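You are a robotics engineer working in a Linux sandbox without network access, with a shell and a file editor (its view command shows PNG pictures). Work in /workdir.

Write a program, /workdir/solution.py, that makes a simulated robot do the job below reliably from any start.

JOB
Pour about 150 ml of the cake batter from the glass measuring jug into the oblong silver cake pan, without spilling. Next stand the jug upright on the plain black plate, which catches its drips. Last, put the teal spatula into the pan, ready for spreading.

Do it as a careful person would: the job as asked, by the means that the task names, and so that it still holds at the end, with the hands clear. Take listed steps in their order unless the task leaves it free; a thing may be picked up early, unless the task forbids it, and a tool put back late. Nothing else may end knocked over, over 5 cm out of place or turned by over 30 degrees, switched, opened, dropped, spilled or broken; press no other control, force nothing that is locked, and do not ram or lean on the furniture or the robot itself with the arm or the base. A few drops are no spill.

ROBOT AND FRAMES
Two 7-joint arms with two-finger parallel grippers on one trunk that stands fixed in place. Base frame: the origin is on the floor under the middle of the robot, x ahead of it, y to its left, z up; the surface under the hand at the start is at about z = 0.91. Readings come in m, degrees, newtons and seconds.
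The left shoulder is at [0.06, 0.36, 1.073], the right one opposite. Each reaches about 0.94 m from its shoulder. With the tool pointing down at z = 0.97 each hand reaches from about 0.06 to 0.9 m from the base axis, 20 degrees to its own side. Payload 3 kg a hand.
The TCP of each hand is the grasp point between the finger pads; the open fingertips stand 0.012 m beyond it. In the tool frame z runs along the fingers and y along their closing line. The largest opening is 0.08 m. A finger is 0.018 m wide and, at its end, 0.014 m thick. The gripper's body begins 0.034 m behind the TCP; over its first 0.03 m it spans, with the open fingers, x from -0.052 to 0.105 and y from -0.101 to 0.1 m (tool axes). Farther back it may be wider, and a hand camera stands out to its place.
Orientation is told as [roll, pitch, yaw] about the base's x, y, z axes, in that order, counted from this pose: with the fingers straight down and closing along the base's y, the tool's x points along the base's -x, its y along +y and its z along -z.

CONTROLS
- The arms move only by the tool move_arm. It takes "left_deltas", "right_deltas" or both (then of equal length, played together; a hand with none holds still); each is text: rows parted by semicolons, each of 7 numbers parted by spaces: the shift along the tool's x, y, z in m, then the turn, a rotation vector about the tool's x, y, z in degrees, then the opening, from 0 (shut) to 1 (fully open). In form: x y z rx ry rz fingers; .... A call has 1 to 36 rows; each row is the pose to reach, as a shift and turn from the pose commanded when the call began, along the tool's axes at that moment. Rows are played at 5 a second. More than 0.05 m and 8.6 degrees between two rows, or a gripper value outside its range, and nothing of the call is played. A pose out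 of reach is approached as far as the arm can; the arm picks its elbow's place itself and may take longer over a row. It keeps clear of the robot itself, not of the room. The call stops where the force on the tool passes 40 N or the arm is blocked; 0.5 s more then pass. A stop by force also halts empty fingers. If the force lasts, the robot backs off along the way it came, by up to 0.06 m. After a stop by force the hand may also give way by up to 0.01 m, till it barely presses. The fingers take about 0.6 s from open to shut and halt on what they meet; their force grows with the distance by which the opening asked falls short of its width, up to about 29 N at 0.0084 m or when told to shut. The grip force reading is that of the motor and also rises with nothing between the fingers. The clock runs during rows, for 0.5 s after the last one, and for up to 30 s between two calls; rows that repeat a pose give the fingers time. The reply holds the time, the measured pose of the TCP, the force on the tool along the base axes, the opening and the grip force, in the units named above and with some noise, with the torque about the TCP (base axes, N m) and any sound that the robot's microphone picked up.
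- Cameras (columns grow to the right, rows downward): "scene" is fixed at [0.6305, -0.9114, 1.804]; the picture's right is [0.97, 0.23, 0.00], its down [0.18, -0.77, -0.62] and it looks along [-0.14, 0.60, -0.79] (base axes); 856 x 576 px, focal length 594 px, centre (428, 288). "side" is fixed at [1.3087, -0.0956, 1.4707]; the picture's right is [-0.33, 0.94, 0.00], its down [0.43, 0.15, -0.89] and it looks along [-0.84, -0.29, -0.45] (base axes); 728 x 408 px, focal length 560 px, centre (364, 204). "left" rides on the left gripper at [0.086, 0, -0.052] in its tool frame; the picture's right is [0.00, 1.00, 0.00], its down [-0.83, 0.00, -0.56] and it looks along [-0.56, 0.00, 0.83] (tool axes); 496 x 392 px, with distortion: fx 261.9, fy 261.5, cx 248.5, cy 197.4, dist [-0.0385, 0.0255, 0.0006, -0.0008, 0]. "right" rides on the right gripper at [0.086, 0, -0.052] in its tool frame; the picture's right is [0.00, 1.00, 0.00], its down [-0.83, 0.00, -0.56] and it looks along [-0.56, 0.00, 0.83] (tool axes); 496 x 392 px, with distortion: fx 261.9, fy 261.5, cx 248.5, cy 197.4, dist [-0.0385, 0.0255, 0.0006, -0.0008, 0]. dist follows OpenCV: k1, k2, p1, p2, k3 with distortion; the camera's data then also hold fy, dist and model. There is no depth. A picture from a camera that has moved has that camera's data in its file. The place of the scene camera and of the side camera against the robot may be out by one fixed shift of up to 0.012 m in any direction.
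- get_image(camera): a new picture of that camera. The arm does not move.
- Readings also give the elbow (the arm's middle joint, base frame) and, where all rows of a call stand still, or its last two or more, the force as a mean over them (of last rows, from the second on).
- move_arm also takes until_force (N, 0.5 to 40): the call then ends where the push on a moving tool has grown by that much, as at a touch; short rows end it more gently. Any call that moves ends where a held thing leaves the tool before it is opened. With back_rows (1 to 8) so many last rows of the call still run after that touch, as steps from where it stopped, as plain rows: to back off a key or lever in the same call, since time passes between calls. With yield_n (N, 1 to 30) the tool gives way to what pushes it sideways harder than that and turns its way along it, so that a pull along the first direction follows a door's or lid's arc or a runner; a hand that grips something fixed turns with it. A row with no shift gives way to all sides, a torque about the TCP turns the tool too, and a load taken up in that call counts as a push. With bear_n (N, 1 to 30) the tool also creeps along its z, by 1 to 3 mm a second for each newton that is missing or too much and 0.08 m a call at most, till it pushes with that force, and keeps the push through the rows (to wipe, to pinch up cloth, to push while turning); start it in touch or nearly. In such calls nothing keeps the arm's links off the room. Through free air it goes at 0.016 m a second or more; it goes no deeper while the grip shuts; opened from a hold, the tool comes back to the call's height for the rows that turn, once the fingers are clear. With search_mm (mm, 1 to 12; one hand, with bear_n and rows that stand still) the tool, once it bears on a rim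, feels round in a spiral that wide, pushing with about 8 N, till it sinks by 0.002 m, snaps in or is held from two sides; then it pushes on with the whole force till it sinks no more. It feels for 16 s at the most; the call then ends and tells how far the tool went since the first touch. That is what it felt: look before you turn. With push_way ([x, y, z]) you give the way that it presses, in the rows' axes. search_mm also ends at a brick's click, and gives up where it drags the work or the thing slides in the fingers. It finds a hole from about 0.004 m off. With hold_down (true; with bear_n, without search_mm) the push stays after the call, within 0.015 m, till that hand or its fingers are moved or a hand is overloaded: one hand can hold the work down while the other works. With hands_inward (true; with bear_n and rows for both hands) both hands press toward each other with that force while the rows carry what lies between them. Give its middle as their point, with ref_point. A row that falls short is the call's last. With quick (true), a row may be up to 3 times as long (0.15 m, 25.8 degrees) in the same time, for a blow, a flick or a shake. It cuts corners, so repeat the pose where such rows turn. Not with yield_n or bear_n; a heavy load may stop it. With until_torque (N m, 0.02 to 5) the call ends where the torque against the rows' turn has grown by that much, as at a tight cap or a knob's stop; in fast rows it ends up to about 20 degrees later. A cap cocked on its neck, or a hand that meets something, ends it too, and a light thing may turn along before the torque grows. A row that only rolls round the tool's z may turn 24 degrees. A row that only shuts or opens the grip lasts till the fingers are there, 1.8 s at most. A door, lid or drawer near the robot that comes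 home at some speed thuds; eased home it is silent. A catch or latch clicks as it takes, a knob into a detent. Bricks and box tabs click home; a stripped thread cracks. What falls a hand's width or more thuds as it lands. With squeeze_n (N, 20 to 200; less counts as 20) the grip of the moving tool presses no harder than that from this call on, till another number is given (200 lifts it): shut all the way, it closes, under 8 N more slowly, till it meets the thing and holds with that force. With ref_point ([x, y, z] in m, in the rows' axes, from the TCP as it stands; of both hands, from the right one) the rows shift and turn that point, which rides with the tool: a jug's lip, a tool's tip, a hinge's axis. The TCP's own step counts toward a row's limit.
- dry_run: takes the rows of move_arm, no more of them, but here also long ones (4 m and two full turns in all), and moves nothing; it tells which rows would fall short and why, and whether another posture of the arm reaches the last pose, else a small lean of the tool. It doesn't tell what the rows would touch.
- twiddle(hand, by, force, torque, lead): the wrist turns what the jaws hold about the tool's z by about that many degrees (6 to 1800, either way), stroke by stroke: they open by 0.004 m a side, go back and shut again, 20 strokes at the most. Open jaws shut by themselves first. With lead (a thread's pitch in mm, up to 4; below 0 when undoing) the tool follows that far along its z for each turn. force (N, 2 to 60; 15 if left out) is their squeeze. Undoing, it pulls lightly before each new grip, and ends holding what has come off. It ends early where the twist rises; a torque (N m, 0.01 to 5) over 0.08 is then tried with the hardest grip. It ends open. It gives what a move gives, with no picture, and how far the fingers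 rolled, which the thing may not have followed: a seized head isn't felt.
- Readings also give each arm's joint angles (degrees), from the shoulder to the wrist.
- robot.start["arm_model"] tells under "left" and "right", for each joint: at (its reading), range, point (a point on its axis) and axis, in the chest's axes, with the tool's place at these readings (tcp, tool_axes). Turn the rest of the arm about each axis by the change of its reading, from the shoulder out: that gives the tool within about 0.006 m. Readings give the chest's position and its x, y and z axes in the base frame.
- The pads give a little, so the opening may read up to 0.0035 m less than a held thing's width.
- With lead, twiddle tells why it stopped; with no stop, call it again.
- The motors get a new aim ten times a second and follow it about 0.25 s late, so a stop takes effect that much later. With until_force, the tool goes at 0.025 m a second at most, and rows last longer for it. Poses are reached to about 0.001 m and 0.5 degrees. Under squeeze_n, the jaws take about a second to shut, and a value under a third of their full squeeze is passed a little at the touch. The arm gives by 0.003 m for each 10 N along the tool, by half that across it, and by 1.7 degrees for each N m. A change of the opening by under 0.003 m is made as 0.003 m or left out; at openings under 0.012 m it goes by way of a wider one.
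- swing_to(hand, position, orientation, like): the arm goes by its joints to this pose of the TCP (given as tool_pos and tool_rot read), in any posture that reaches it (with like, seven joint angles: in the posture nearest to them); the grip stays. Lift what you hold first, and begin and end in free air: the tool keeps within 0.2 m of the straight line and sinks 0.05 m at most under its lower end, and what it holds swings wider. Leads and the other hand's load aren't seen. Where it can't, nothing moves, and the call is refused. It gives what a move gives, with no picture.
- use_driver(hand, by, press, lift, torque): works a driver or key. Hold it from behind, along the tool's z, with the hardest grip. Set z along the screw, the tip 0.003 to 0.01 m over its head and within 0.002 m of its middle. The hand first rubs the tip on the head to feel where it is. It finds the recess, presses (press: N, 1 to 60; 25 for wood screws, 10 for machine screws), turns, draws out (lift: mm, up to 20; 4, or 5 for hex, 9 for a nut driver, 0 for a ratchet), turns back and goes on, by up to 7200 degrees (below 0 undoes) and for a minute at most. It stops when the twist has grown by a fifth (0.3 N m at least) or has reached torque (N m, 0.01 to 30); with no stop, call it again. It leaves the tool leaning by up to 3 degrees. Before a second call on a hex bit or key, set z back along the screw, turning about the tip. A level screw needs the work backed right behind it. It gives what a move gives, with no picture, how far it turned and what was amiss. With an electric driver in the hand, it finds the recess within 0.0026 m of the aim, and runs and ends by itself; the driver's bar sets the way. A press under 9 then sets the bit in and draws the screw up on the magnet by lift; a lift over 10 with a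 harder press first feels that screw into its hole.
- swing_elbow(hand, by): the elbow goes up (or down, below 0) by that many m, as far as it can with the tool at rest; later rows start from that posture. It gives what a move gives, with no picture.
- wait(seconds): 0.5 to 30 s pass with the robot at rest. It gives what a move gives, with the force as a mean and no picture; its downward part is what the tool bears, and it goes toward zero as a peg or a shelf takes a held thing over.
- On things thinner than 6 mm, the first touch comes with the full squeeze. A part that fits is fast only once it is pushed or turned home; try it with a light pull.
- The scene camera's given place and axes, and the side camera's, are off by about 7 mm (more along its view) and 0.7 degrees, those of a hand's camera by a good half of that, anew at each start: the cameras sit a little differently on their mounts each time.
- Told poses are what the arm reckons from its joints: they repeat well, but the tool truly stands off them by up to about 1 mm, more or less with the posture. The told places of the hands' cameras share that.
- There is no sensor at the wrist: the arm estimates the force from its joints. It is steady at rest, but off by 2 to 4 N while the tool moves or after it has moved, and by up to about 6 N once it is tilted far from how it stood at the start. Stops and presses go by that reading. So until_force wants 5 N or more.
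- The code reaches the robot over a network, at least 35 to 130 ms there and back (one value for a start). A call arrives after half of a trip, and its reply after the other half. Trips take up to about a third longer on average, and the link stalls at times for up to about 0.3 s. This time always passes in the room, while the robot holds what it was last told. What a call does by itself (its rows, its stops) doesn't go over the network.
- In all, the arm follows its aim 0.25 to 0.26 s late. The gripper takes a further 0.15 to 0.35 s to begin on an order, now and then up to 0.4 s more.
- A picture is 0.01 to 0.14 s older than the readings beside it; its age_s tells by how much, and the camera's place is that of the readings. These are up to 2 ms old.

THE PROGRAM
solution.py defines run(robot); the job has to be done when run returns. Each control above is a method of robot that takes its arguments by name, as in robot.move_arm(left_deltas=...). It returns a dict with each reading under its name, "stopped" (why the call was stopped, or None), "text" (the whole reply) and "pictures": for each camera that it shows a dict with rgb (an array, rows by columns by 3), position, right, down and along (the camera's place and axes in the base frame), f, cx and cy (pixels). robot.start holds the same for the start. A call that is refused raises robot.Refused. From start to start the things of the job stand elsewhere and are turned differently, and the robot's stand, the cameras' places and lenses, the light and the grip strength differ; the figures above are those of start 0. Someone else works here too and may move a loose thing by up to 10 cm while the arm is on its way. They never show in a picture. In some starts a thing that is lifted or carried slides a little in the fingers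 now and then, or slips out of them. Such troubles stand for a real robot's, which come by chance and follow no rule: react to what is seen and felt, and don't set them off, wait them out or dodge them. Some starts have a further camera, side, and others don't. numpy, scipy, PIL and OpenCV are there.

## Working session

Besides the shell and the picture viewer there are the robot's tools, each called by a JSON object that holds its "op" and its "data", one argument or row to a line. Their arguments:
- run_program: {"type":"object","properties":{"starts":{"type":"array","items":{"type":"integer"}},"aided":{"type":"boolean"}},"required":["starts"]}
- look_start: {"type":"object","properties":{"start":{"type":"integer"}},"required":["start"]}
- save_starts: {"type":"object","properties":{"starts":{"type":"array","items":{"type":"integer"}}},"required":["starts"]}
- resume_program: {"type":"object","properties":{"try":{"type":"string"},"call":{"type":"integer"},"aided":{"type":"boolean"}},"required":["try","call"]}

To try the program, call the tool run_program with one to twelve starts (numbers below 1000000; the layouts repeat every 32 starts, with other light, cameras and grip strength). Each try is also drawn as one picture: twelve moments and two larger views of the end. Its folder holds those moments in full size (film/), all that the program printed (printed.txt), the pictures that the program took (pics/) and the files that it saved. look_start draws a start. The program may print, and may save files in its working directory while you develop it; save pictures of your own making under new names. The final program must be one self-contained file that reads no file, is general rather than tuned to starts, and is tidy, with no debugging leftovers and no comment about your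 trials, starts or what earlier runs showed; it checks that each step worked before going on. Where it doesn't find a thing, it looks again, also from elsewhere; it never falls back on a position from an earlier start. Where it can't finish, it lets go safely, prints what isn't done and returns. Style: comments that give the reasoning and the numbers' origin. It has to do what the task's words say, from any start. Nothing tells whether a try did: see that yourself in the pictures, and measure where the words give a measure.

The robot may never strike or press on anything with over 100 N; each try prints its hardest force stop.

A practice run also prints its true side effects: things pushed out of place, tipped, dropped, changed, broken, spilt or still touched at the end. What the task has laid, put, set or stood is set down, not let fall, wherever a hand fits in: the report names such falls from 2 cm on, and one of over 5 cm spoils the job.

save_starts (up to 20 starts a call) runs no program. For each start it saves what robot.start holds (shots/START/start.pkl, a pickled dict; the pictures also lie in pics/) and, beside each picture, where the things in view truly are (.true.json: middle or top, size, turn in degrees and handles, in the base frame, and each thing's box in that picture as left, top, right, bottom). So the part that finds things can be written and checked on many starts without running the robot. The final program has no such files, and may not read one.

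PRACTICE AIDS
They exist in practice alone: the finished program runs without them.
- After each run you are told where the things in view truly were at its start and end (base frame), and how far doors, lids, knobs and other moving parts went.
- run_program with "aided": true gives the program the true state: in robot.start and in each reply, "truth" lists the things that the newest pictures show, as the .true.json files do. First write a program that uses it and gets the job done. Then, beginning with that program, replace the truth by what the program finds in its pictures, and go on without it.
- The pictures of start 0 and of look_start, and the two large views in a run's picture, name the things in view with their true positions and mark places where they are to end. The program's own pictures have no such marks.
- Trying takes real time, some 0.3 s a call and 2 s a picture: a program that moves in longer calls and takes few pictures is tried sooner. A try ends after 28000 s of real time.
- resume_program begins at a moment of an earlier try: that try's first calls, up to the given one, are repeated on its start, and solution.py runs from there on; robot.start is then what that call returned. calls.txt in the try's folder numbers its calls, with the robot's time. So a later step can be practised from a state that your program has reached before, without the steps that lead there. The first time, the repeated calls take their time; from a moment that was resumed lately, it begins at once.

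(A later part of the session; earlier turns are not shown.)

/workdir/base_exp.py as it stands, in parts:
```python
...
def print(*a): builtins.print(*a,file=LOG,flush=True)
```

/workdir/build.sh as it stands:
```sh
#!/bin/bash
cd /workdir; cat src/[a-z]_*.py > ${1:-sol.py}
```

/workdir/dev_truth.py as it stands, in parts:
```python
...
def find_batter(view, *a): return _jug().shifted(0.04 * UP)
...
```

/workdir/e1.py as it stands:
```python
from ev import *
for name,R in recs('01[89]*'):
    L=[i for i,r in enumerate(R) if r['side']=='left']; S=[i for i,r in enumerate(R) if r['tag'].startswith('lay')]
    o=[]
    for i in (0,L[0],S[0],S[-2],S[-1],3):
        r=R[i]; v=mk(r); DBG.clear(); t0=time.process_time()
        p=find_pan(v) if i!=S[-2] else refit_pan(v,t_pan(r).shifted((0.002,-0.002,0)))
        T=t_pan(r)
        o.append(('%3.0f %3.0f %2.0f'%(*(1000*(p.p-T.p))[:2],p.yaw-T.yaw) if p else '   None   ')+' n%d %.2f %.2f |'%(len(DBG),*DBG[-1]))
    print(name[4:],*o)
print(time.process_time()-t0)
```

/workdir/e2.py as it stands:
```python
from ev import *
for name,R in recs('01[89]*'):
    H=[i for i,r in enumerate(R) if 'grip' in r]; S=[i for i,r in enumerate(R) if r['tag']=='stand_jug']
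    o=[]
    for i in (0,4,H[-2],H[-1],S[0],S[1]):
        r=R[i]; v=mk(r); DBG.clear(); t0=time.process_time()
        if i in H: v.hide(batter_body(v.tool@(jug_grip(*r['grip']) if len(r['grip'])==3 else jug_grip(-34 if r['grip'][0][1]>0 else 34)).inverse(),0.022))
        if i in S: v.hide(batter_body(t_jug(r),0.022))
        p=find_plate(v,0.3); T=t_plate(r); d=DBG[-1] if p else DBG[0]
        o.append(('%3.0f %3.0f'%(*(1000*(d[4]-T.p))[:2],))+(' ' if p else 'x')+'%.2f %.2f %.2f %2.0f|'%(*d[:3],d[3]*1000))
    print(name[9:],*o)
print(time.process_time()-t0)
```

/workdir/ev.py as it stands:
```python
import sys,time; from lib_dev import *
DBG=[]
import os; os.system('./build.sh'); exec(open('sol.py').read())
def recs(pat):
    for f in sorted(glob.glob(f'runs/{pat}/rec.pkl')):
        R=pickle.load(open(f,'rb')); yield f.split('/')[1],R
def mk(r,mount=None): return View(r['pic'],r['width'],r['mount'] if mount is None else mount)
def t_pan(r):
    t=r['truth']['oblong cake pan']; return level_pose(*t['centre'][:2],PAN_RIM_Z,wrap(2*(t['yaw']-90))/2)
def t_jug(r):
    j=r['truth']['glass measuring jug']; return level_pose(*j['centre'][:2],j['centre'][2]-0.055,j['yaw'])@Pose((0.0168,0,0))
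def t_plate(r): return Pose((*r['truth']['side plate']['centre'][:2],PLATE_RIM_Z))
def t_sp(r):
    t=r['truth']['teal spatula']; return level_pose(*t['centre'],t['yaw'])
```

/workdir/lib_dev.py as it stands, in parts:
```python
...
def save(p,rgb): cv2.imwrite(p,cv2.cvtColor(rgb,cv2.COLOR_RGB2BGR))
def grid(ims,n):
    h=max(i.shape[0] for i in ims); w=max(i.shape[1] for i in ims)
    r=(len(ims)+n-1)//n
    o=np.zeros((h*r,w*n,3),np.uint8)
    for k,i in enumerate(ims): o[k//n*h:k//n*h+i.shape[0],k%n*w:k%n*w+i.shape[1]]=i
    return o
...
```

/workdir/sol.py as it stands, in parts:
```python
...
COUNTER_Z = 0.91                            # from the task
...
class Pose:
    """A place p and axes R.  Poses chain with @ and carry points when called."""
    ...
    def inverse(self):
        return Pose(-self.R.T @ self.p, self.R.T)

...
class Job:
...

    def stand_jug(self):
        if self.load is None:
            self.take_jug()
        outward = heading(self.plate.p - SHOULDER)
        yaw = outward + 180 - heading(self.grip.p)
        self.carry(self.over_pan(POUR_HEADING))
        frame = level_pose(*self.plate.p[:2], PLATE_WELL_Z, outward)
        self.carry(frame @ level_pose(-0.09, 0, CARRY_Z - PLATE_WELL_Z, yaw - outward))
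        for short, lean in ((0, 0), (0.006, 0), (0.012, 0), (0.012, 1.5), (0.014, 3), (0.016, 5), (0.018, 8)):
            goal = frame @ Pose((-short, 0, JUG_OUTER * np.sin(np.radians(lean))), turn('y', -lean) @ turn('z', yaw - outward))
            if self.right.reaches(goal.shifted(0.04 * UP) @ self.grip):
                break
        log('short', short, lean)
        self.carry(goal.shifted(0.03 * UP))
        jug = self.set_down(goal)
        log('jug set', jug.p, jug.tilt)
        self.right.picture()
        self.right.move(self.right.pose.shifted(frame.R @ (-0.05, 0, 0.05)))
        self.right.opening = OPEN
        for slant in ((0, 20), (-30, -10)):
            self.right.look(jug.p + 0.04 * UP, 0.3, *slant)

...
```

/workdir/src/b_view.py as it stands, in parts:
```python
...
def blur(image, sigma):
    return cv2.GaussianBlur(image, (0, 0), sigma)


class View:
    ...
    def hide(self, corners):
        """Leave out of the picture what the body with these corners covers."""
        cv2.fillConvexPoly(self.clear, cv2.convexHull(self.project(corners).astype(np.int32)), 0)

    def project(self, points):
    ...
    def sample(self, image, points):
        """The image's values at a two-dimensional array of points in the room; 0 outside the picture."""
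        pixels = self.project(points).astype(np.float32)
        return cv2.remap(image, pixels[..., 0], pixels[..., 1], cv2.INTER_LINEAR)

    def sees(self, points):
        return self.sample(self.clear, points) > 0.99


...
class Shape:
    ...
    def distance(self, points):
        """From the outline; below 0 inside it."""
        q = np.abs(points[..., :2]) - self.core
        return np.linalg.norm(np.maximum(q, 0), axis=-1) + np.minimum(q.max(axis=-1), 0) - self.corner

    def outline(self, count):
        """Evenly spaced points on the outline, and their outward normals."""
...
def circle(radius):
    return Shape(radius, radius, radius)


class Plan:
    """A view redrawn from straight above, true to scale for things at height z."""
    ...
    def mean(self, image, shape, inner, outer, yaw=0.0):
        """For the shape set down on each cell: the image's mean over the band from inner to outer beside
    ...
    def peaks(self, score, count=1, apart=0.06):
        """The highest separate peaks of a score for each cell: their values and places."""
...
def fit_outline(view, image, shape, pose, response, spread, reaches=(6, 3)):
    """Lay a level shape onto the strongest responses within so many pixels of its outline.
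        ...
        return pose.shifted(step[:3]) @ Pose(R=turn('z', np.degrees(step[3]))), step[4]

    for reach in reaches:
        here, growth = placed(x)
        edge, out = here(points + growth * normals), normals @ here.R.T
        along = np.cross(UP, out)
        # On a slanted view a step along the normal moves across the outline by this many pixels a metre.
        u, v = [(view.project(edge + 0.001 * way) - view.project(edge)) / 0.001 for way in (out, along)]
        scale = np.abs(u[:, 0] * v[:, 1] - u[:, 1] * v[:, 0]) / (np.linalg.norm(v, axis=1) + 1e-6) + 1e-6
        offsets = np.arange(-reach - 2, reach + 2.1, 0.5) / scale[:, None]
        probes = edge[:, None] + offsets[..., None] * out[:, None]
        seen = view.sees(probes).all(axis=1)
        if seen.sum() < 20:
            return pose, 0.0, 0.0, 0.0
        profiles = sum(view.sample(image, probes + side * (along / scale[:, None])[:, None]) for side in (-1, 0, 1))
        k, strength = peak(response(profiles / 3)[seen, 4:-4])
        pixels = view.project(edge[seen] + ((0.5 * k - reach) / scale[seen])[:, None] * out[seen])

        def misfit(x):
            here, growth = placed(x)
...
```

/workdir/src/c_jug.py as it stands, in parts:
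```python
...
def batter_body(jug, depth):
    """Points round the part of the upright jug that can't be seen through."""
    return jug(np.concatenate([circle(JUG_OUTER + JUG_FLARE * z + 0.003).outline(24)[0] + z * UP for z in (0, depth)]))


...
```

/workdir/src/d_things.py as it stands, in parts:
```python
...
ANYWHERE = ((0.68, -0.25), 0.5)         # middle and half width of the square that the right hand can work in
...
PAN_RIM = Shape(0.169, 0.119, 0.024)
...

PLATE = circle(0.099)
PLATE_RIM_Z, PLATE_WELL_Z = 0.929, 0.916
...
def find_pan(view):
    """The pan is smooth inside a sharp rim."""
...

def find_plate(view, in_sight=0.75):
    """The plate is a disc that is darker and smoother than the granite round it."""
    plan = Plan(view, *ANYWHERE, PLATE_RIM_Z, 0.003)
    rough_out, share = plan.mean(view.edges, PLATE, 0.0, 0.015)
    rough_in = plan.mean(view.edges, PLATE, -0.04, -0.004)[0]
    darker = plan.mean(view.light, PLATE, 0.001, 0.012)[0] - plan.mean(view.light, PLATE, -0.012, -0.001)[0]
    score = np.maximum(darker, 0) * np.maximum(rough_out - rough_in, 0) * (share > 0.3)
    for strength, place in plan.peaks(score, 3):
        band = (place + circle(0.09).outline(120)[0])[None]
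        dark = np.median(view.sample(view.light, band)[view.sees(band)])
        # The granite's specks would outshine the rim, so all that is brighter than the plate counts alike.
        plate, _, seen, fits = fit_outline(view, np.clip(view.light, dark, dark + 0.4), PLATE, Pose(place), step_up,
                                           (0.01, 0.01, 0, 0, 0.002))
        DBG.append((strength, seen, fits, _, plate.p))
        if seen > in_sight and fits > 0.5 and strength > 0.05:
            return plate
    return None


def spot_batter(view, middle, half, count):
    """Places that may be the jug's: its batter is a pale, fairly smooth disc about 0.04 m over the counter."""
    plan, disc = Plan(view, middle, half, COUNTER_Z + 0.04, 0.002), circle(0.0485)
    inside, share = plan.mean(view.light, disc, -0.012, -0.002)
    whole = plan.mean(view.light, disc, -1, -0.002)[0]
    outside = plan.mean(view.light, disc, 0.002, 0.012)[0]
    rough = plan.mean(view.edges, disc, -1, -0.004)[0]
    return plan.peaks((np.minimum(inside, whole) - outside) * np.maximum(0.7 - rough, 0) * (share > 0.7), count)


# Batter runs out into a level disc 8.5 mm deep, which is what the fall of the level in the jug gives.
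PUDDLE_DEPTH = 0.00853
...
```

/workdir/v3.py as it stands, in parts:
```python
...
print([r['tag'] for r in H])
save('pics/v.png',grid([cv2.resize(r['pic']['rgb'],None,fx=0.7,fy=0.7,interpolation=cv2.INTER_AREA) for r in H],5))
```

```bash
cd /workdir; cat > e3.py <<'E'
from ev import *
rows=[]
for name,R in recs('019_start[0,6]'):
    H=[i for i,r in enumerate(R) if 'grip' in r]; S=[i for i,r in enumerate(R) if r['tag']=='stand_jug']
    a,b=[],[]
    for i in (0,H[-2],H[-1],S[1]):
        v=mk(R[i]); c=blur(v.rgb,1.2)
        warm=(c[...,0]-c[...,2])
        a.append(R[i]['pic']['rgb'])
        b.append(np.repeat(np.clip(warm*5+100,0,255).astype(np.uint8)[...,None],3,2))
        T=t_plate(R[i]); 
        for rr in (0.085,0.115):
            P=(T.p+circle(rr).outline(120)[0])[None]; k=v.sees(P)
            print(name,i,rr,np.percentile(v.sample(warm,P)[k],(10,50,90)).round(0),np.percentile(v.sample(c[...,0].copy(),P)[k],(10,50,90)).round(0))
    rows+=a+b
save('pics/v.png',grid([cv2.resize(i,None,fx=0.75,fy=0.75,interpolation=cv2.INTER_AREA) for i in rows],4))
E
python e3.py
```

```text
019_start0 0 0.085 [-21.   1.   5.] [27. 36. 46.]
019_start0 0 0.115 [16. 27. 38.] [ 50.  75. 105.]
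019_start0 40 0.085 [ 0.  3. 30.] [ 21.  48. 142.]
019_start0 40 0.115 [24. 28. 34.] [ 44.  88. 148.]
019_start0 41 0.085 [ 0.  3. 23.] [ 16.  18. 133.]
019_start0 41 0.115 [18. 25. 35.] [ 50.  77. 113.]
019_start0 43 0.085 [-11.   4.  32.] [20. 36. 69.]
019_start0 43 0.115 [13. 24. 34.] [ 45.  62. 110.]
019_start6 0 0.085 [-15.  -6.   4.] [27. 44. 59.]
019_start6 0 0.115 [25. 31. 38.] [49. 59. 77.]
019_start6 42 0.085 [ 3.  6. 39.] [ 26.  50. 157.]
019_start6 42 0.115 [28. 36. 44.] [ 51. 107. 161.]
019_start6 43 0.085 [ 3.  5. 30.] [ 15.  20. 136.]
019_start6 43 0.115 [26. 30. 38.] [ 54.  80. 101.]
019_start6 45 0.085 [-8.  5. 47.] [21. 36. 82.]
019_start6 45 0.115 [22. 27. 37.] [45. 62. 88.]
```

View /workdir/pics/v.png

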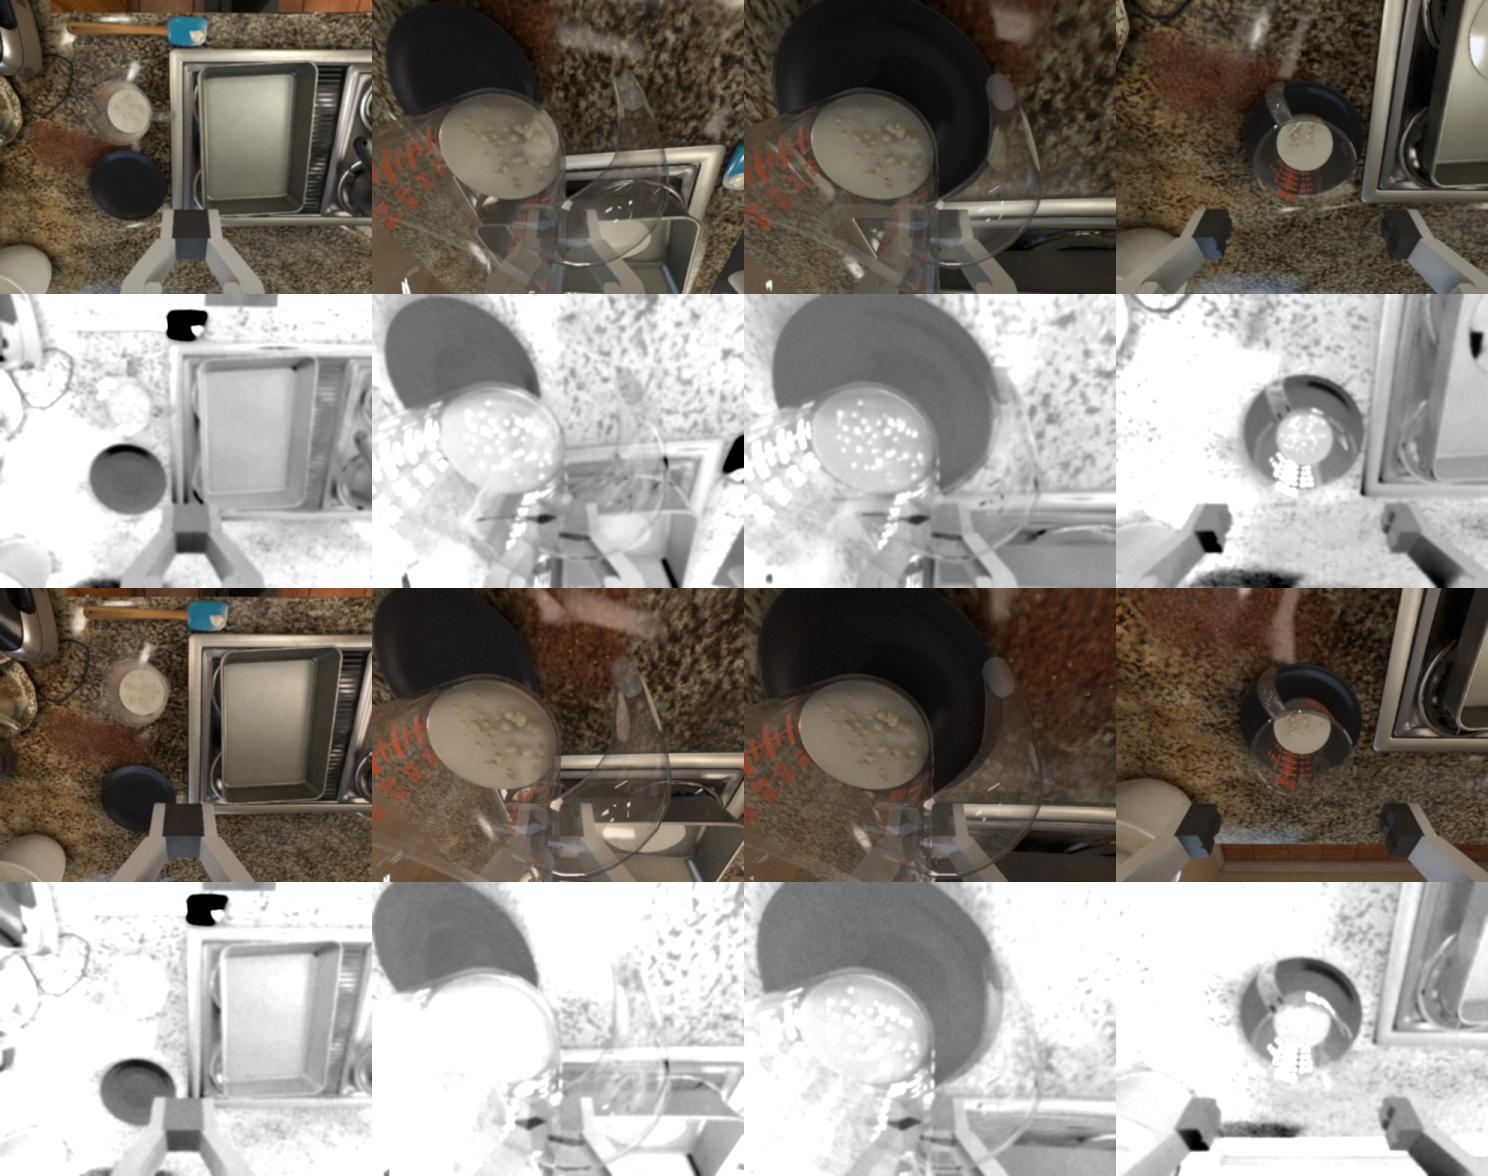

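```bash
cd /workdir; python - <<'E'
s=open('src/d_things.py').read()
a=s.index('def find_plate'); b=s.index('def spot_batter')
s=s[:a]+'''def find_plate(view, in_sight=0.7):
    """The plate is a dark disc that lacks the granite's brown, also where it mirrors the lights."""
    smooth = blur(view.rgb, 1.0)
    brown = smooth[..., 0] - smooth[..., 2] + 0.15 * smooth[..., 0]
    low, usual = np.percentile(brown, (3, 50))
    # Scaled so that the camera's cast and exposure drop out, and the granite's bright specks count no more than the rest.
    brown = np.clip((brown - usual) / 25, -1, 0)
    plan = Plan(view, *ANYWHERE, PLATE_RIM_Z, 0.003)
    outside, share = plan.mean(brown, PLATE, 0.002, 0.014)
    inside = np.maximum(plan.mean(brown, PLATE, -0.014, -0.002)[0], plan.mean(brown, PLATE, -0.035, -0.014)[0])
    contrast, place = plan.peaks(np.where(share > 0.3, outside - inside, -1))[0]
    plate, _, seen, fits = fit_outline(view, brown, PLATE, Pose(place), step_up, (0.01, 0.01, 0, 0, 0.001))
    DBG.append((contrast, seen, fits, _, plate.p, low, usual))
    return plate if contrast > 0.4 and seen > in_sight and fits > 0.5 else None


'''+s[b:]
open('src/d_things.py','w').write(s)
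E
sed -i 's/refit_pan(v,t_pan(r).shifted((0.002,-0.002,0)))/refit_pan(v,[t_pan(r).shifted((0.002,-0.002,0))])/' e1.py; sed -i 's/print(name\[9:\],\*o)/print(name[9:],*o,"%.0f %.0f"%d[-2:])/' e2.py
python e2.py 2>&1 | grep -v -i warn; python e1.py 2>&1
```

```text
11 -416 -293x0.52 0.33 0.36  1| -531 132x0.55 0.28 0.38  0|   0  -6x0.72 0.53 0.32  6|   2  -0 0.69 0.54 0.63  4|   1 217x0.46 0.37 0.43 -11|   1  -1x0.40 1.00 0.53  3| 10 52
4   2  -1 0.71 0.68 0.98  2|  -3   0 0.82 0.58 0.74  1|   2   2 0.60 0.46 0.58  2|   1   0 0.77 0.53 0.78  1|   1   0 0.62 0.88 0.68  1|   1  -1 0.58 1.00 0.68  1| 6 43
8 -540 259 0.52 0.59 0.65 -20|   1  -2x0.49 0.67 0.35  5|   2  -4x0.69 0.60 0.47  3|   2   1 0.76 0.57 0.80  3|   1   1 0.44 1.00 0.62  3|  -3  -6x0.35 1.00 0.20  4| 3 51
9  -3  -3 0.62 0.45 0.93  5|  -1  -8x0.75 0.30 0.72  8|   2  -7x0.62 0.52 0.32  3|   2  -0 0.71 0.56 0.72  5|   1  -1 0.43 0.90 0.59  4| -108 284x0.45 0.38 0.31 -1| 7 52
0   1   2 0.68 0.82 1.00  2|   2   1 0.54 0.68 0.84  2|   1  -1 0.76 0.53 0.94  3|   0  -0 0.82 0.53 0.76  3|   0  -1 0.46 0.91 0.61  3|   1   0 0.48 1.00 0.76  2| 3 34
1  -4  -2 0.77 0.42 0.82  3| -16 -19x0.73 0.50 0.38 -4|  -0  -1 0.70 0.56 0.64  2|   0   0 0.75 0.57 0.69  2|  -0  -0 0.48 0.89 0.62  2|   0  -3x0.40 1.00 0.37  5| 6 48
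10 -23 -17 0.69 0.31 0.54 -12| -12 -10x0.62 0.40 0.50  2|   1  -0 0.53 0.58 0.61  4|   1  -1 0.68 0.57 0.60  3|   1  -1 0.44 0.90 0.57  3| -153 276x0.49 0.33 0.42 21| 7 49
12 -13   2 0.79 0.42 1.00  0|  -9  -0 0.57 0.57 0.74  1|   2  -2 0.65 0.43 0.77  3|   2   0 0.64 0.48 0.74  4|   2   0 0.43 0.79 0.61  4|   2  -0x0.38 1.00 0.65  3| 5 39
13 -451 -333x0.46 0.26 0.32  9|  -7 -13x0.57 0.40 0.38  7|   4  -1x0.49 0.28 0.55  5|   5 -11x0.71 0.42 0.46  0|   2  -0x0.39 0.82 0.49  4|  -3 -12x0.33 1.00 0.26  2| 6 56
2 -609 206 0.52 0.59 0.56 -22|  -1  -0 0.71 0.78 0.85  1|  -4   4 0.61 0.52 0.56  7|   0  -0 0.68 0.58 0.66  1| -125 276 0.51 0.39 0.55 -4|   1   0 0.42 1.00 0.53  2| 7 47
3  -6   4 0.84 0.46 0.93  0|  -3   4 0.78 0.51 0.72  1|  -6 -11x0.63 0.59 0.24 -4|  -0   2 0.75 0.62 0.79  1|  -1   1 0.55 0.88 0.66  1|  -1   1 0.52 1.00 0.62  2| 5 49
5 -13 -10x0.71 0.20 0.54 -0|  -2 -11x0.57 0.51 0.48  6|   3  -2 0.60 0.52 0.55  3|   3  -1 0.74 0.52 0.79  4|   3  -1 0.51 0.82 0.64  3| -102 243x0.40 0.53 0.27  6| 5 44
6   1  -4 0.71 0.48 0.98  4|  10 -11 0.58 0.39 0.70 14|   2  -0 0.64 0.35 0.69  3|   2   2 0.75 0.49 0.81  5| -86 259x0.47 0.43 0.48 -1|  -0   0 0.45 1.00 0.68  3| 5 41
7  -5   0 0.72 0.68 1.00 -2|  -3  -1 0.84 0.54 0.97 -0|   0   0 0.83 0.48 0.93  1|  -0   0 0.62 0.53 0.67  1|  -0   0 0.50 0.86 0.73  1|   1   1 0.60 1.00 0.81  1| -8 18
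0.09751705000000044
start11   1   3  0 n1 0.84 0.70 |   8   3 -1 n1 0.89 0.83 |   2   2  0 n1 1.00 0.82 |    None    n1 0.31 0.50 |   1   2  0 n1 0.72 0.75 | -12  -9 -0 n1 0.64 0.86 |
start4   1   2  1 n1 0.84 0.84 | -29  -4  1 n1 0.99 0.61 |   2   1  0 n1 1.00 0.81 |    None    n1 0.31 0.50 |   1   1  0 n1 0.77 0.79 |    None    n1 0.67 0.60 |
start8   4   3  0 n1 0.78 0.91 |   4   2 -0 n1 0.90 0.76 |  -0   2  0 n1 1.00 0.78 |    None    n1 0.33 0.50 |  -1   1  0 n1 0.75 0.91 |    None    n1 0.78 0.60 |
start9  -0   1  0 n1 0.81 0.91 |  -5   5 -0 n1 0.91 0.82 |  -2   1  0 n1 1.00 0.84 |    None    n1 0.33 0.50 |  -2   1  0 n1 0.72 0.91 |   2   1 -1 n1 0.66 0.90 |
start0   3   4  0 n1 0.89 0.88 |   2  -3 -0 n1 0.93 0.79 |   0   1 -0 n1 1.00 0.78 |  -7  -1 -1 n1 0.44 0.60 |  -1   1 -1 n1 0.78 0.91 |   2   1 -0 n1 0.75 0.75 |
start1  -1  -1  0 n1 0.77 0.96 |  -7   3 -0 n1 0.85 0.83 |  -1   1  0 n1 1.00 0.86 |  -1   1 -0 n1 0.45 0.84 |  -1   1  0 n1 0.72 0.92 |    None    n1 0.72 0.60 |
start10   1  -1  0 n1 0.80 0.76 |   5  -0 -0 n1 0.86 0.88 |  -0   0  0 n1 1.00 0.74 |   0  -0  0 n1 0.46 0.74 |  -0   0  0 n1 0.76 0.85 |   4   1 -1 n1 0.81 0.83 |
start12  -8   2  0 n1 0.78 0.92 |  -9  -6 -1 n1 0.93 0.81 |   0   1 -0 n1 1.00 0.75 |    None    n1 0.42 0.50 |   0   1 -0 n1 0.72 0.83 |  -2  -3 -0 n1 0.63 0.82 |
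start13  -2  -1 -0 n1 0.94 0.84 |  -1   1  0 n1 0.91 0.81 |  -0   0  0 n1 1.00 0.87 |  -0  -0  0 n1 0.43 0.79 |  -0   1  1 n1 0.72 0.92 |    None    n1 0.68 0.60 |
start2   1   1  0 n1 0.88 0.94 |   2  -5 -0 n1 0.90 0.87 |   1   1 -0 n1 1.00 0.74 |  -3  -2 -0 n1 0.45 0.72 |   0   1  0 n1 0.78 0.82 |    None    n1 0.75 0.60 |
start3  -0   6  0 n1 0.82 0.95 |   3  -4  0 n1 0.88 0.88 |  -1   2  0 n1 0.96 0.85 |  -5  -0  0 n1 0.44 0.64 |  -1   2  0 n1 0.76 0.93 |    None    n1 0.73 0.60 |
start5   2  -2 -0 n1 0.93 0.82 |   0  -4 -1 n1 0.71 0.82 |   1  -0  0 n1 0.97 0.74 |   2  -0  0 n1 0.41 0.76 |   1  -1  0 n1 0.72 0.82 |   4  -5 -0 n1 0.72 0.84 |
start6  -2  -1  0 n1 0.93 0.82 |  -1   3 -0 n1 0.93 0.81 |  -2   1  1 n1 1.00 0.81 |   4  -3  0 n1 0.44 0.59 |  21   3  1 n1 0.73 0.67 |  -2  -1 -0 n1 0.71 0.89 |
start7  -2   1  0 n1 0.81 0.90 |  -3   3  0 n1 0.88 0.83 |  -0   1 -0 n1 1.00 0.82 |   1   2 -0 n1 0.42 0.77 |  -0   2 -0 n1 0.73 0.87 |    None    n1 0.67 0.60 |
0.9397835899999905
```

```bash
cd /workdir; python - <<'E'
s=open('src/d_things.py').read()
a=s.index('def find_plate'); b=s.index('def spot_batter')
s=s[:a]+'''def find_plate(view, area=ANYWHERE, in_sight=0.65, needed=0.8):
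    """The plate is a dark disc that lacks the granite's brown, also where it mirrors the lights."""
    smooth = blur(view.rgb, 1.0)
    brown = 1.15 * smooth[..., 0] - smooth[..., 2]
    # Scaled so that the camera's cast and exposure drop out; the granite's specks all end up near 1.
    low, usual = np.percentile(brown, (3, 50))
    brown = np.clip((brown - low) / (0.55 * (usual - low) + 1), 0, 1).astype(np.float32)
    plan = Plan(view, *area, PLATE_RIM_Z, 0.003)
    outside, share = plan.mean(brown, PLATE, 0.002, 0.014)
    inside = np.maximum(plan.mean(brown, PLATE, -0.014, -0.002)[0], plan.mean(brown, PLATE, -0.035, -0.014)[0])
    for contrast, place in plan.peaks(np.where(share > 0.3, outside - inside, -1), 3):
        plate, growth, seen, fits = fit_outline(view, brown, PLATE, Pose(place), step_up, (0.01, 0.01, 0, 0, 0.0003))
        DBG.append((contrast, seen, fits, growth, plate.p, low, usual))
        if contrast > 0.35 and seen > in_sight and fits > needed:
            return plate
    return None


'''+s[b:]
s=s.replace('circle(0.099)','circle(0.1)')
open('src/d_things.py','w').write(s)
E
sed -i 's/p=find_plate(v,0.3); T=t_plate(r);/T=t_plate(r); p=find_plate(v,ANYWHERE,0.3) if i<5 else find_plate(v,(T.p+(0.01,0.02,0),0.25),0.3,0.5);/' e2.py
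python e2.py 2>&1 | grep -v -i warn
cat > e4.py <<'E'
from ev import *
ims=[]
for pat,k in (('018_start4','L'),('019_start6','S'),('019_start12','S2')):
    for name,R in recs(pat):
        L=[i for i,r in enumerate(R) if r['side']=='left']
        r=R[{'L':L[0],'S':-1,'S2':-2}[k]]; v=mk(r); im=r['pic']['rgb'].copy(); T=t_pan(r); p=find_pan(v)
        print(fit_outline(v,v.light,PAN_RIM,T,ridge,(0.01,0.01,0.003,0.05,0))[1:],DBG[-1])
        im=cv2.resize(im,None,fx=1.3,fy=1.3)
        for P,c in ((T,(0,255,0)),(p,(255,0,0))):
            if P:
                for q in v.project(P(PAN_RIM.outline(60)[0])): cv2.circle(im,tuple(int(a) for a in (q+.5)*1.3),1,c,-1)
        ims.append(im)
save('pics/v.png',grid(ims,3))
E
python e4.py
```

```text
11   1   2 0.81 0.82 0.97 -1|   0   2 0.67 0.58 0.89 -0|   4   0 0.77 0.55 0.86  1|   3   0 0.81 0.56 0.70  2|   3   0x0.41 0.92 0.49  1|   1  -0 0.51 1.00 0.64  0| 10 52
4   2  -1 0.85 0.67 1.00 -1|  -3   0 0.71 0.58 0.84 -2|   2   2 0.77 0.45 0.76  0|   1   0 0.82 0.53 0.80 -0|   1   0 0.64 0.88 0.70 -1|   1  -1 0.58 1.00 0.71 -1| 6 43
8   1   4 0.70 0.66 1.00 -1|   1   2 0.75 0.69 0.83 -1|   2   1 0.76 0.58 0.79  1|   2   1 0.60 0.60 0.51  1|   2   1x0.43 1.00 0.47  1|   0   1 0.47 1.00 0.62  1| 3 51
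9  -3  -2 0.88 0.46 0.98  0|  -2  -2 0.94 0.31 1.00 -1|   4  -1 0.75 0.57 0.78  3|   5  -4 0.77 0.57 0.54 -1|   2  -1 0.42 0.91 0.56  3|   1  -0 0.55 1.00 0.67  2| 7 52
0   1   2 0.81 0.83 0.99 -1|   2   1 0.69 0.71 0.89 -0|   1  -2 0.80 0.53 0.92  1|   0  -1 0.75 0.53 0.62  1|   0  -1x0.42 0.89 0.49  1|   1  -0 0.52 1.00 0.69  1| 3 34
1  -2  -0 0.89 0.42 1.00 -0| -17 -25x0.69 0.53 0.36 -15|   0  -0 0.74 0.59 0.80  0|   1  -0 0.59 0.57 0.54  0|   0  -0x0.44 0.90 0.48  1|  -0   0 0.54 1.00 0.69  0| 6 48
10  -3  -2x0.86 0.20 0.96 -0|  -2  -5x0.70 0.36 0.77 -0|   2  -1 0.74 0.58 0.86  1|   1  -1x0.66 0.57 0.49  1|   1  -1 0.44 0.92 0.51  1|   1  -1 0.55 1.00 0.68  1| 7 49
12 -12   1 0.91 0.42 1.00 -3|  -9  -0x0.64 0.58 0.74 -1|   2  -2 0.78 0.44 0.75  2|   2  -0x0.55 0.48 0.45  2| 147 256x0.44 0.00 0.00  0|   2  -0 0.51 1.00 0.66  1| 5 39
13   0  -5 0.78 0.57 0.93  2|  -8 -13x0.68 0.52 0.31 -4|   0 103x0.99 0.00 0.00  0|   6 -11x0.65 0.38 0.44 -1|   2  -0x0.37 0.82 0.46  2|   1  -1 0.46 1.00 0.61  2| 6 56
2 -506 -257x0.36 0.69 0.20  0|  -1  -0 0.81 0.80 0.93 -1|   0   1 0.80 0.58 0.77  0|   1   0 0.74 0.60 0.79 -0|   0  -0 0.45 0.93 0.55 -0|   1   0 0.52 1.00 0.70 -0| 7 47
3  -6   4 0.86 0.46 0.96 -3|  -2   4 0.80 0.51 0.87 -1|  -1   1 0.74 0.57 0.81 -1|   0   1 0.64 0.65 0.64 -1|  -1   1 0.47 0.90 0.61 -1|  -1   1 0.59 1.00 0.74 -1| 5 49
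5 -13   2x0.77 0.00 0.00  0|  -3  -6 0.74 0.52 0.85 -1|   4  -2 0.70 0.53 0.72  2|   3  -1 0.73 0.52 0.61  3|   3  -1 0.56 0.82 0.61  2|   2  -2 0.50 1.00 0.69  1| 5 44
6   2  -5 0.90 0.47 1.00  1|   5  -3 0.78 0.51 0.87  2|   3  -1 0.78 0.36 0.72  1|   2  -5x0.70 0.49 0.29 -1|   2   1 0.40 0.87 0.52  3|  -0  -0 0.55 1.00 0.64  2| 5 41
7  -6  -0 0.63 0.70 0.98 -5|  -4  -1 0.54 0.57 1.00 -3|   0  -0 0.84 0.48 0.93 -1|   0   1 0.64 0.53 0.56  1|  -0   0 0.51 0.87 0.59 -0|   1   1 0.46 1.00 0.73 -1| -8 18
0.04169617999999975
(np.float64(0.0), np.float64(0.9), np.float64(0.8055555555555556)) (np.float64(0.9916666666666667), np.float64(0.6106194690265486))
(np.float64(0.0), np.float64(0.7583333333333333), np.float64(0.6703296703296703)) (np.float64(0.7333333333333333), np.float64(0.6704545454545454))
(np.float64(0.0), np.float64(0.4166666666666667), np.float64(0.72)) (np.float64(0.6666666666666666), 0.6)
```

View /workdir/pics/v.png

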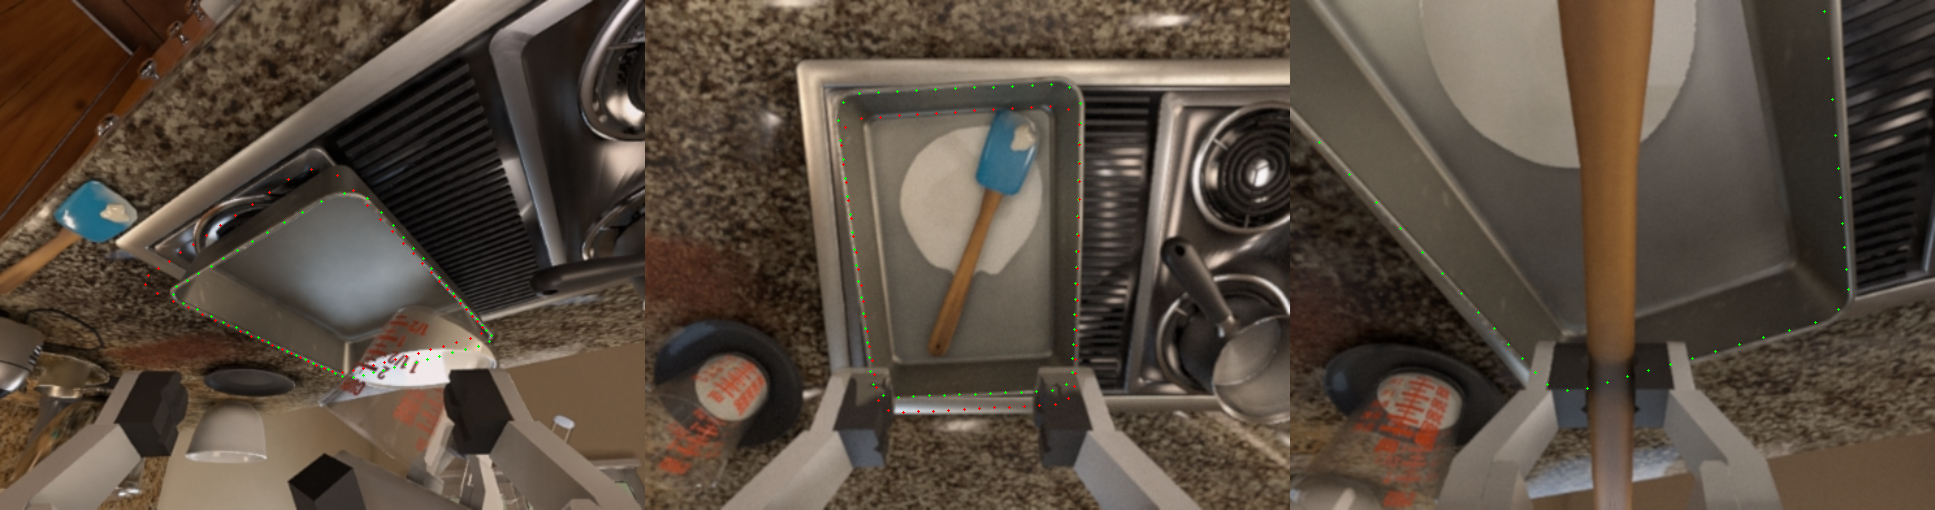

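```bash
cd /workdir; python - <<'E'
s=open('src/b_view.py').read()
s=s.replace('''        scale = np.abs(u[:, 0] * v[:, 1] - u[:, 1] * v[:, 0]) / (np.linalg.norm(v, axis=1) + 1e-6) + 1e-6
''','''        scale = np.abs(u[:, 0] * v[:, 1] - u[:, 1] * v[:, 0]) / (np.linalg.norm(v, axis=1) + 1e-6)
        # The shapes are true to about 1.5 mm, so close views are read no finer than that.
        scale = np.clip(scale, 1e-6, 1 / 0.0015)
''')
open('src/b_view.py','w').write(s)
s=open('src/d_things.py').read()
a=s.index('def spot_batter'); b=s.index('# Batter runs out')
s=s[:a]+'''def find_batter(view, pan):
    """Where the jug seems to stand: its batter is a pale, fairly smooth disc about 0.04 m over the counter."""
    plan, disc = Plan(view, *ANYWHERE, COUNTER_Z + 0.04, 0.002), circle(0.0485)
    inside, share = plan.mean(view.light, disc, -0.012, -0.002)
    whole = plan.mean(view.light, disc, -1, -0.002)[0]
    outside = plan.mean(view.light, disc, 0.002, 0.012)[0]
    rough = plan.mean(view.edges, disc, -1, -0.004)[0]
    possible = (share > 0.7) & (PAN_RIM.distance(pan.inverse()(plan.grid)) > 0.04)
    found = plan.peaks((np.minimum(inside, whole) - outside) * np.maximum(0.7 - rough, 0) * possible, 3)
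    for strength, place in found:
        disc, growth, seen, fits = fit_outline(view, view.light, circle(0.0485), Pose(place), falling, (0.005, 0.005, 0, 0, 0.002))
        DBG.append((strength, seen, fits, growth, disc.p))
        if strength > 0.08 and fits > 0.5:
            return disc
    return None


'''+s[b:]
open('src/d_things.py','w').write(s)
E
python e2.py 2>&1 | cut -d'|' -f1,3-6;  python e1.py 2>&1 | cut -d'|' -f1-5
cat > e5.py <<'E'
from ev import *
for name,R in recs('01[589]*'):
    r=R[0]; v=mk(r); DBG.clear(); p=find_batter(v,t_pan(r)); T=t_jug(r); d=DBG[-1] if p else DBG[0]
    a='%3.0f %3.0f'%(*(1000*(d[4]-T.p))[:2],)+(' ' if p else 'x')+'n%d %.2f %.2f %.2f %2.0f|'%(len(DBG),*d[:3],d[3]*1000)
    v.hide(batter_body(T,0.06)); DBG.clear(); p=find_batter(v,t_pan(r))
    print(name,a,bool(p),['%.2f %.2f'%(d[0],d[2]) for d in DBG])
E
python e5.py
```

```text
11   1   2 0.81 0.82 0.97 -1|   3  -0 0.77 0.54 0.91  1|   3   0 0.81 0.51 0.77  1|   3   0 0.41 0.88 0.53  1|   1  -0 0.51 1.00 0.66  0
4   2  -1 0.85 0.67 1.00 -1|   2   2 0.77 0.42 0.78  0|   2   0 0.82 0.48 0.86 -0|   1  -0 0.64 0.84 0.73 -1|   1  -1 0.58 1.00 0.72 -1
8   1   4 0.70 0.66 1.00 -1|   2   0 0.76 0.57 0.90  1|   7  -5 0.60 0.57 0.62 -6|   1   1 0.43 0.92 0.55  1|   0   1 0.47 1.00 0.67  1
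9  -3  -2 0.88 0.46 0.98  0|   4  -1 0.75 0.53 0.86  3|   6  -2 0.77 0.52 0.63 -1|   2  -1 0.42 0.86 0.59  3|   1  -0 0.55 1.00 0.69  2
0   1   2 0.81 0.83 0.99 -1|   1  -2 0.80 0.47 0.91  1|   0  -6 0.75 0.48 0.64 -3|   0  -1x0.42 0.86 0.47  1|   1  -0 0.52 1.00 0.68  1
1  -2  -0 0.89 0.42 1.00 -0|  -0  -1 0.74 0.51 0.82 -0|   2 -10 0.59 0.54 0.63 -7|   0  -0x0.44 0.86 0.49  1|  -0   0 0.54 1.00 0.69  0
10  -3  -2x0.86 0.20 0.96 -0|   2  -1 0.74 0.52 0.87  1|   7  -3 0.66 0.55 0.67 -4|   1  -1 0.44 0.87 0.52  1|   1  -1 0.55 1.00 0.68  1
12 -12   1 0.91 0.42 1.00 -3|   2  -2 0.78 0.41 0.80  2|   8  -5x0.55 0.47 0.46 -5| 147 256x0.44 0.00 0.00  0|   2  -0 0.51 1.00 0.68  1
13   0  -5 0.78 0.57 0.93  2|   0 103x0.99 0.00 0.00  0|   6 -11 0.65 0.33 0.57 -1|   2  -2x0.37 0.78 0.41  3|   1  -1 0.46 1.00 0.61  2
2 -507 -257x0.36 0.69 0.22  0|   0   1 0.80 0.51 0.85  0|   1  -0 0.74 0.54 0.86 -0|   1  -0 0.45 0.88 0.58 -0|   1   0 0.52 1.00 0.70 -0
3  -6   4 0.86 0.46 0.96 -3|  -1   1 0.74 0.57 0.79 -0|  -0  -5 0.64 0.53 0.57 -5|  -1   1 0.47 0.83 0.64 -1|  -1   1 0.59 1.00 0.75 -1
5 -13   2x0.77 0.00 0.00  0|   4  -2 0.70 0.47 0.71  1|   3  -1 0.73 0.49 0.78  3|   3  -1 0.56 0.79 0.69  2|   2  -2 0.50 1.00 0.72  1
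6   2  -5 0.90 0.47 1.00  1|   6 115x1.00 0.00 0.00  0|   9   2x0.70 0.49 0.49 -1|   2   1 0.40 0.83 0.56  3|  -0  -0 0.55 1.00 0.68  2
7  -6  -0 0.63 0.70 0.98 -5|   1  -0 0.84 0.45 0.93 -1|   0  -1 0.64 0.48 0.55 -1|   0   0 0.51 0.82 0.60 -0|   1   1 0.46 1.00 0.73 -1
0.04887219999999992
start11   1   3  1 n1 0.84 0.70 |   8   3 -1 n1 0.87 0.82 |   2   2  0 n1 1.00 0.81 |    None    n1 0.28 0.50 |   2   2  0 n1 0.72 0.74 
start4   1   2  1 n1 0.84 0.84 | -29  -5  1 n1 0.99 0.61 |   2   1  0 n1 1.00 0.80 |    None    n1 0.25 0.50 |   1   1  1 n1 0.78 0.78 
start8   4   3  0 n1 0.78 0.91 |   4   2 -0 n1 0.90 0.82 |  -0   2  0 n1 1.00 0.77 |    None    n1 0.33 0.50 |  -0   1  0 n1 0.75 0.88 
start9  -0   1  0 n1 0.81 0.91 |  -5   5 -0 n1 0.91 0.82 |  -1   1  0 n1 1.00 0.83 |  17  -8  1 n1 0.31 0.65 |  -1   1  0 n1 0.72 0.88 
start0   3   4  0 n1 0.89 0.88 |   2  -3 -0 n1 0.93 0.79 |   0   1 -0 n1 1.00 0.78 |   6   2 -1 n1 0.42 0.79 |  -1   1 -1 n1 0.78 0.91 
start1  -1  -1  0 n1 0.77 0.96 |  -7   3 -0 n1 0.85 0.83 |  -1   1  0 n1 1.00 0.87 |  -1   1 -0 n1 0.45 0.85 |  -1   1  0 n1 0.72 0.91 
start10   1  -1  0 n1 0.80 0.76 |   5  -0 -0 n1 0.86 0.88 |  -0   0  0 n1 1.00 0.76 |  -1   1 -0 n1 0.44 0.89 |  -0   0  0 n1 0.75 0.83 
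start12  -8   2  0 n1 0.78 0.92 |  -9  -6 -1 n1 0.93 0.82 |   0   1 -0 n1 1.00 0.74 |  -0   3 -1 n1 0.39 0.96 |   1   1 -0 n1 0.72 0.80 
start13  -2  -1 -0 n1 0.94 0.83 |  -1   1  0 n1 0.91 0.82 |   0   0  0 n1 1.00 0.83 |  -2   1 -0 n1 0.42 0.96 |   0   1  1 n1 0.72 0.83 
start2   1   1  0 n1 0.88 0.93 |   2  -5 -0 n1 0.89 0.87 |   1   1 -0 n1 1.00 0.76 |   1   1 -0 n1 0.43 0.77 |   0   1  0 n1 0.78 0.85 
start3  -0   7  0 n1 0.82 0.95 |   3  -4  0 n1 0.88 0.88 |  -1   2  0 n1 0.96 0.86 |  -1   3 -0 n1 0.41 0.92 |  -0   2  0 n1 0.76 0.91 
start5   2  -2 -0 n1 0.93 0.81 |   0  -4 -1 n1 0.71 0.82 |   1  -0  0 n1 1.00 0.75 |  -0   1 -0 n1 0.40 0.96 |   1  -1  0 n1 0.72 0.76 
start6  -2  -1  0 n1 0.94 0.81 |  -1   3  0 n1 0.92 0.81 |  -2   1  1 n1 1.00 0.82 |  -4   2  0 n1 0.44 0.90 |  -2   1  1 n1 0.73 0.66 
start7  -2   1  0 n1 0.81 0.89 |  -3   3  0 n1 0.88 0.84 |  -0   1 -0 n1 1.00 0.83 |  -0   2 -0 n1 0.42 0.92 |   0   2 -0 n1 0.73 0.81 
1.1593113889999955
015_start0   2   5 n1 0.27 1.00 0.52  2| False ['0.12 0.49', '0.04 0.48', '0.03 0.37']
015_start11   2   8xn3 0.20 1.00 0.47  4| False ['0.07 0.40', '0.07 0.33', '0.05 0.41']
015_start13  -3  -5 n1 0.21 1.00 0.70  2| False ['0.07 0.44', '0.04 0.40', '0.03 0.28']
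015_start4   0   3 n1 0.21 1.00 0.71  2| False ['0.04 0.36', '0.03 0.37', '0.03 0.41']
015_start6  -4   4xn3 0.18 1.00 0.42  7| False ['0.08 0.39', '0.07 0.31', '0.04 0.28']
015_start7  -5   3 n1 0.22 1.00 0.74  1| False ['0.13 0.47', '0.05 0.38', '0.05 0.51']
015_start8   1  10 n1 0.21 1.00 0.65  4| False ['0.08 0.39', '0.08 0.49', '0.05 0.27']
015_start9  -3   5 n1 0.28 1.00 0.71  1| False ['0.14 0.36', '0.08 0.43', '0.05 0.25']
018_start11   2   8xn3 0.20 1.00 0.44  5| False ['0.08 0.46', '0.06 0.35', '0.05 0.42']
018_start4   0   3 n1 0.21 1.00 0.66  2| False ['0.04 0.38', '0.03 0.42', '0.03 0.39']
018_start8   1  10 n1 0.21 1.00 0.67  4| False ['0.08 0.42', '0.08 0.36', '0.06 0.25']
018_start9  -3   4 n1 0.28 1.00 0.72  1| False ['0.14 0.32', '0.08 0.39', '0.06 0.36']
019_start0   2   4 n1 0.27 1.00 0.53  2| True ['0.11 0.51']
019_start1  -0  -1 n1 0.17 1.00 0.62  5| False ['0.09 0.34', '0.08 0.27', '0.07 0.45']
019_start10  -4  -2 n1 0.25 1.00 0.64  3| True ['0.21 0.38', '0.10 0.51']
019_start12  -8   4 n1 0.24 1.00 0.68  3| False ['0.14 0.32', '0.09 0.47', '0.05 0.23']
019_start13  -3  -5 n2 0.21 1.00 0.73  2| False ['0.23 0.33', '0.07 0.13', '0.07 0.43']
019_start2  -7   1 n1 0.22 0.76 0.66  2| True ['0.17 0.58']
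019_start3  -4   7 n1 0.23 1.00 0.75  1| False ['0.23 0.44', '0.11 0.43', '0.06 0.46']
019_start5  -6  -3 n1 0.21 1.00 0.53  5| False ['0.16 0.39', '0.08 0.31', '0.07 0.29']
019_start6 439 -300xn3 0.22 1.00 0.35 10| False ['0.22 0.35', '0.08 0.42', '0.07 0.13']
019_start7 440 -235 n1 0.24 0.79 0.52  8| True ['0.24 0.52']
```

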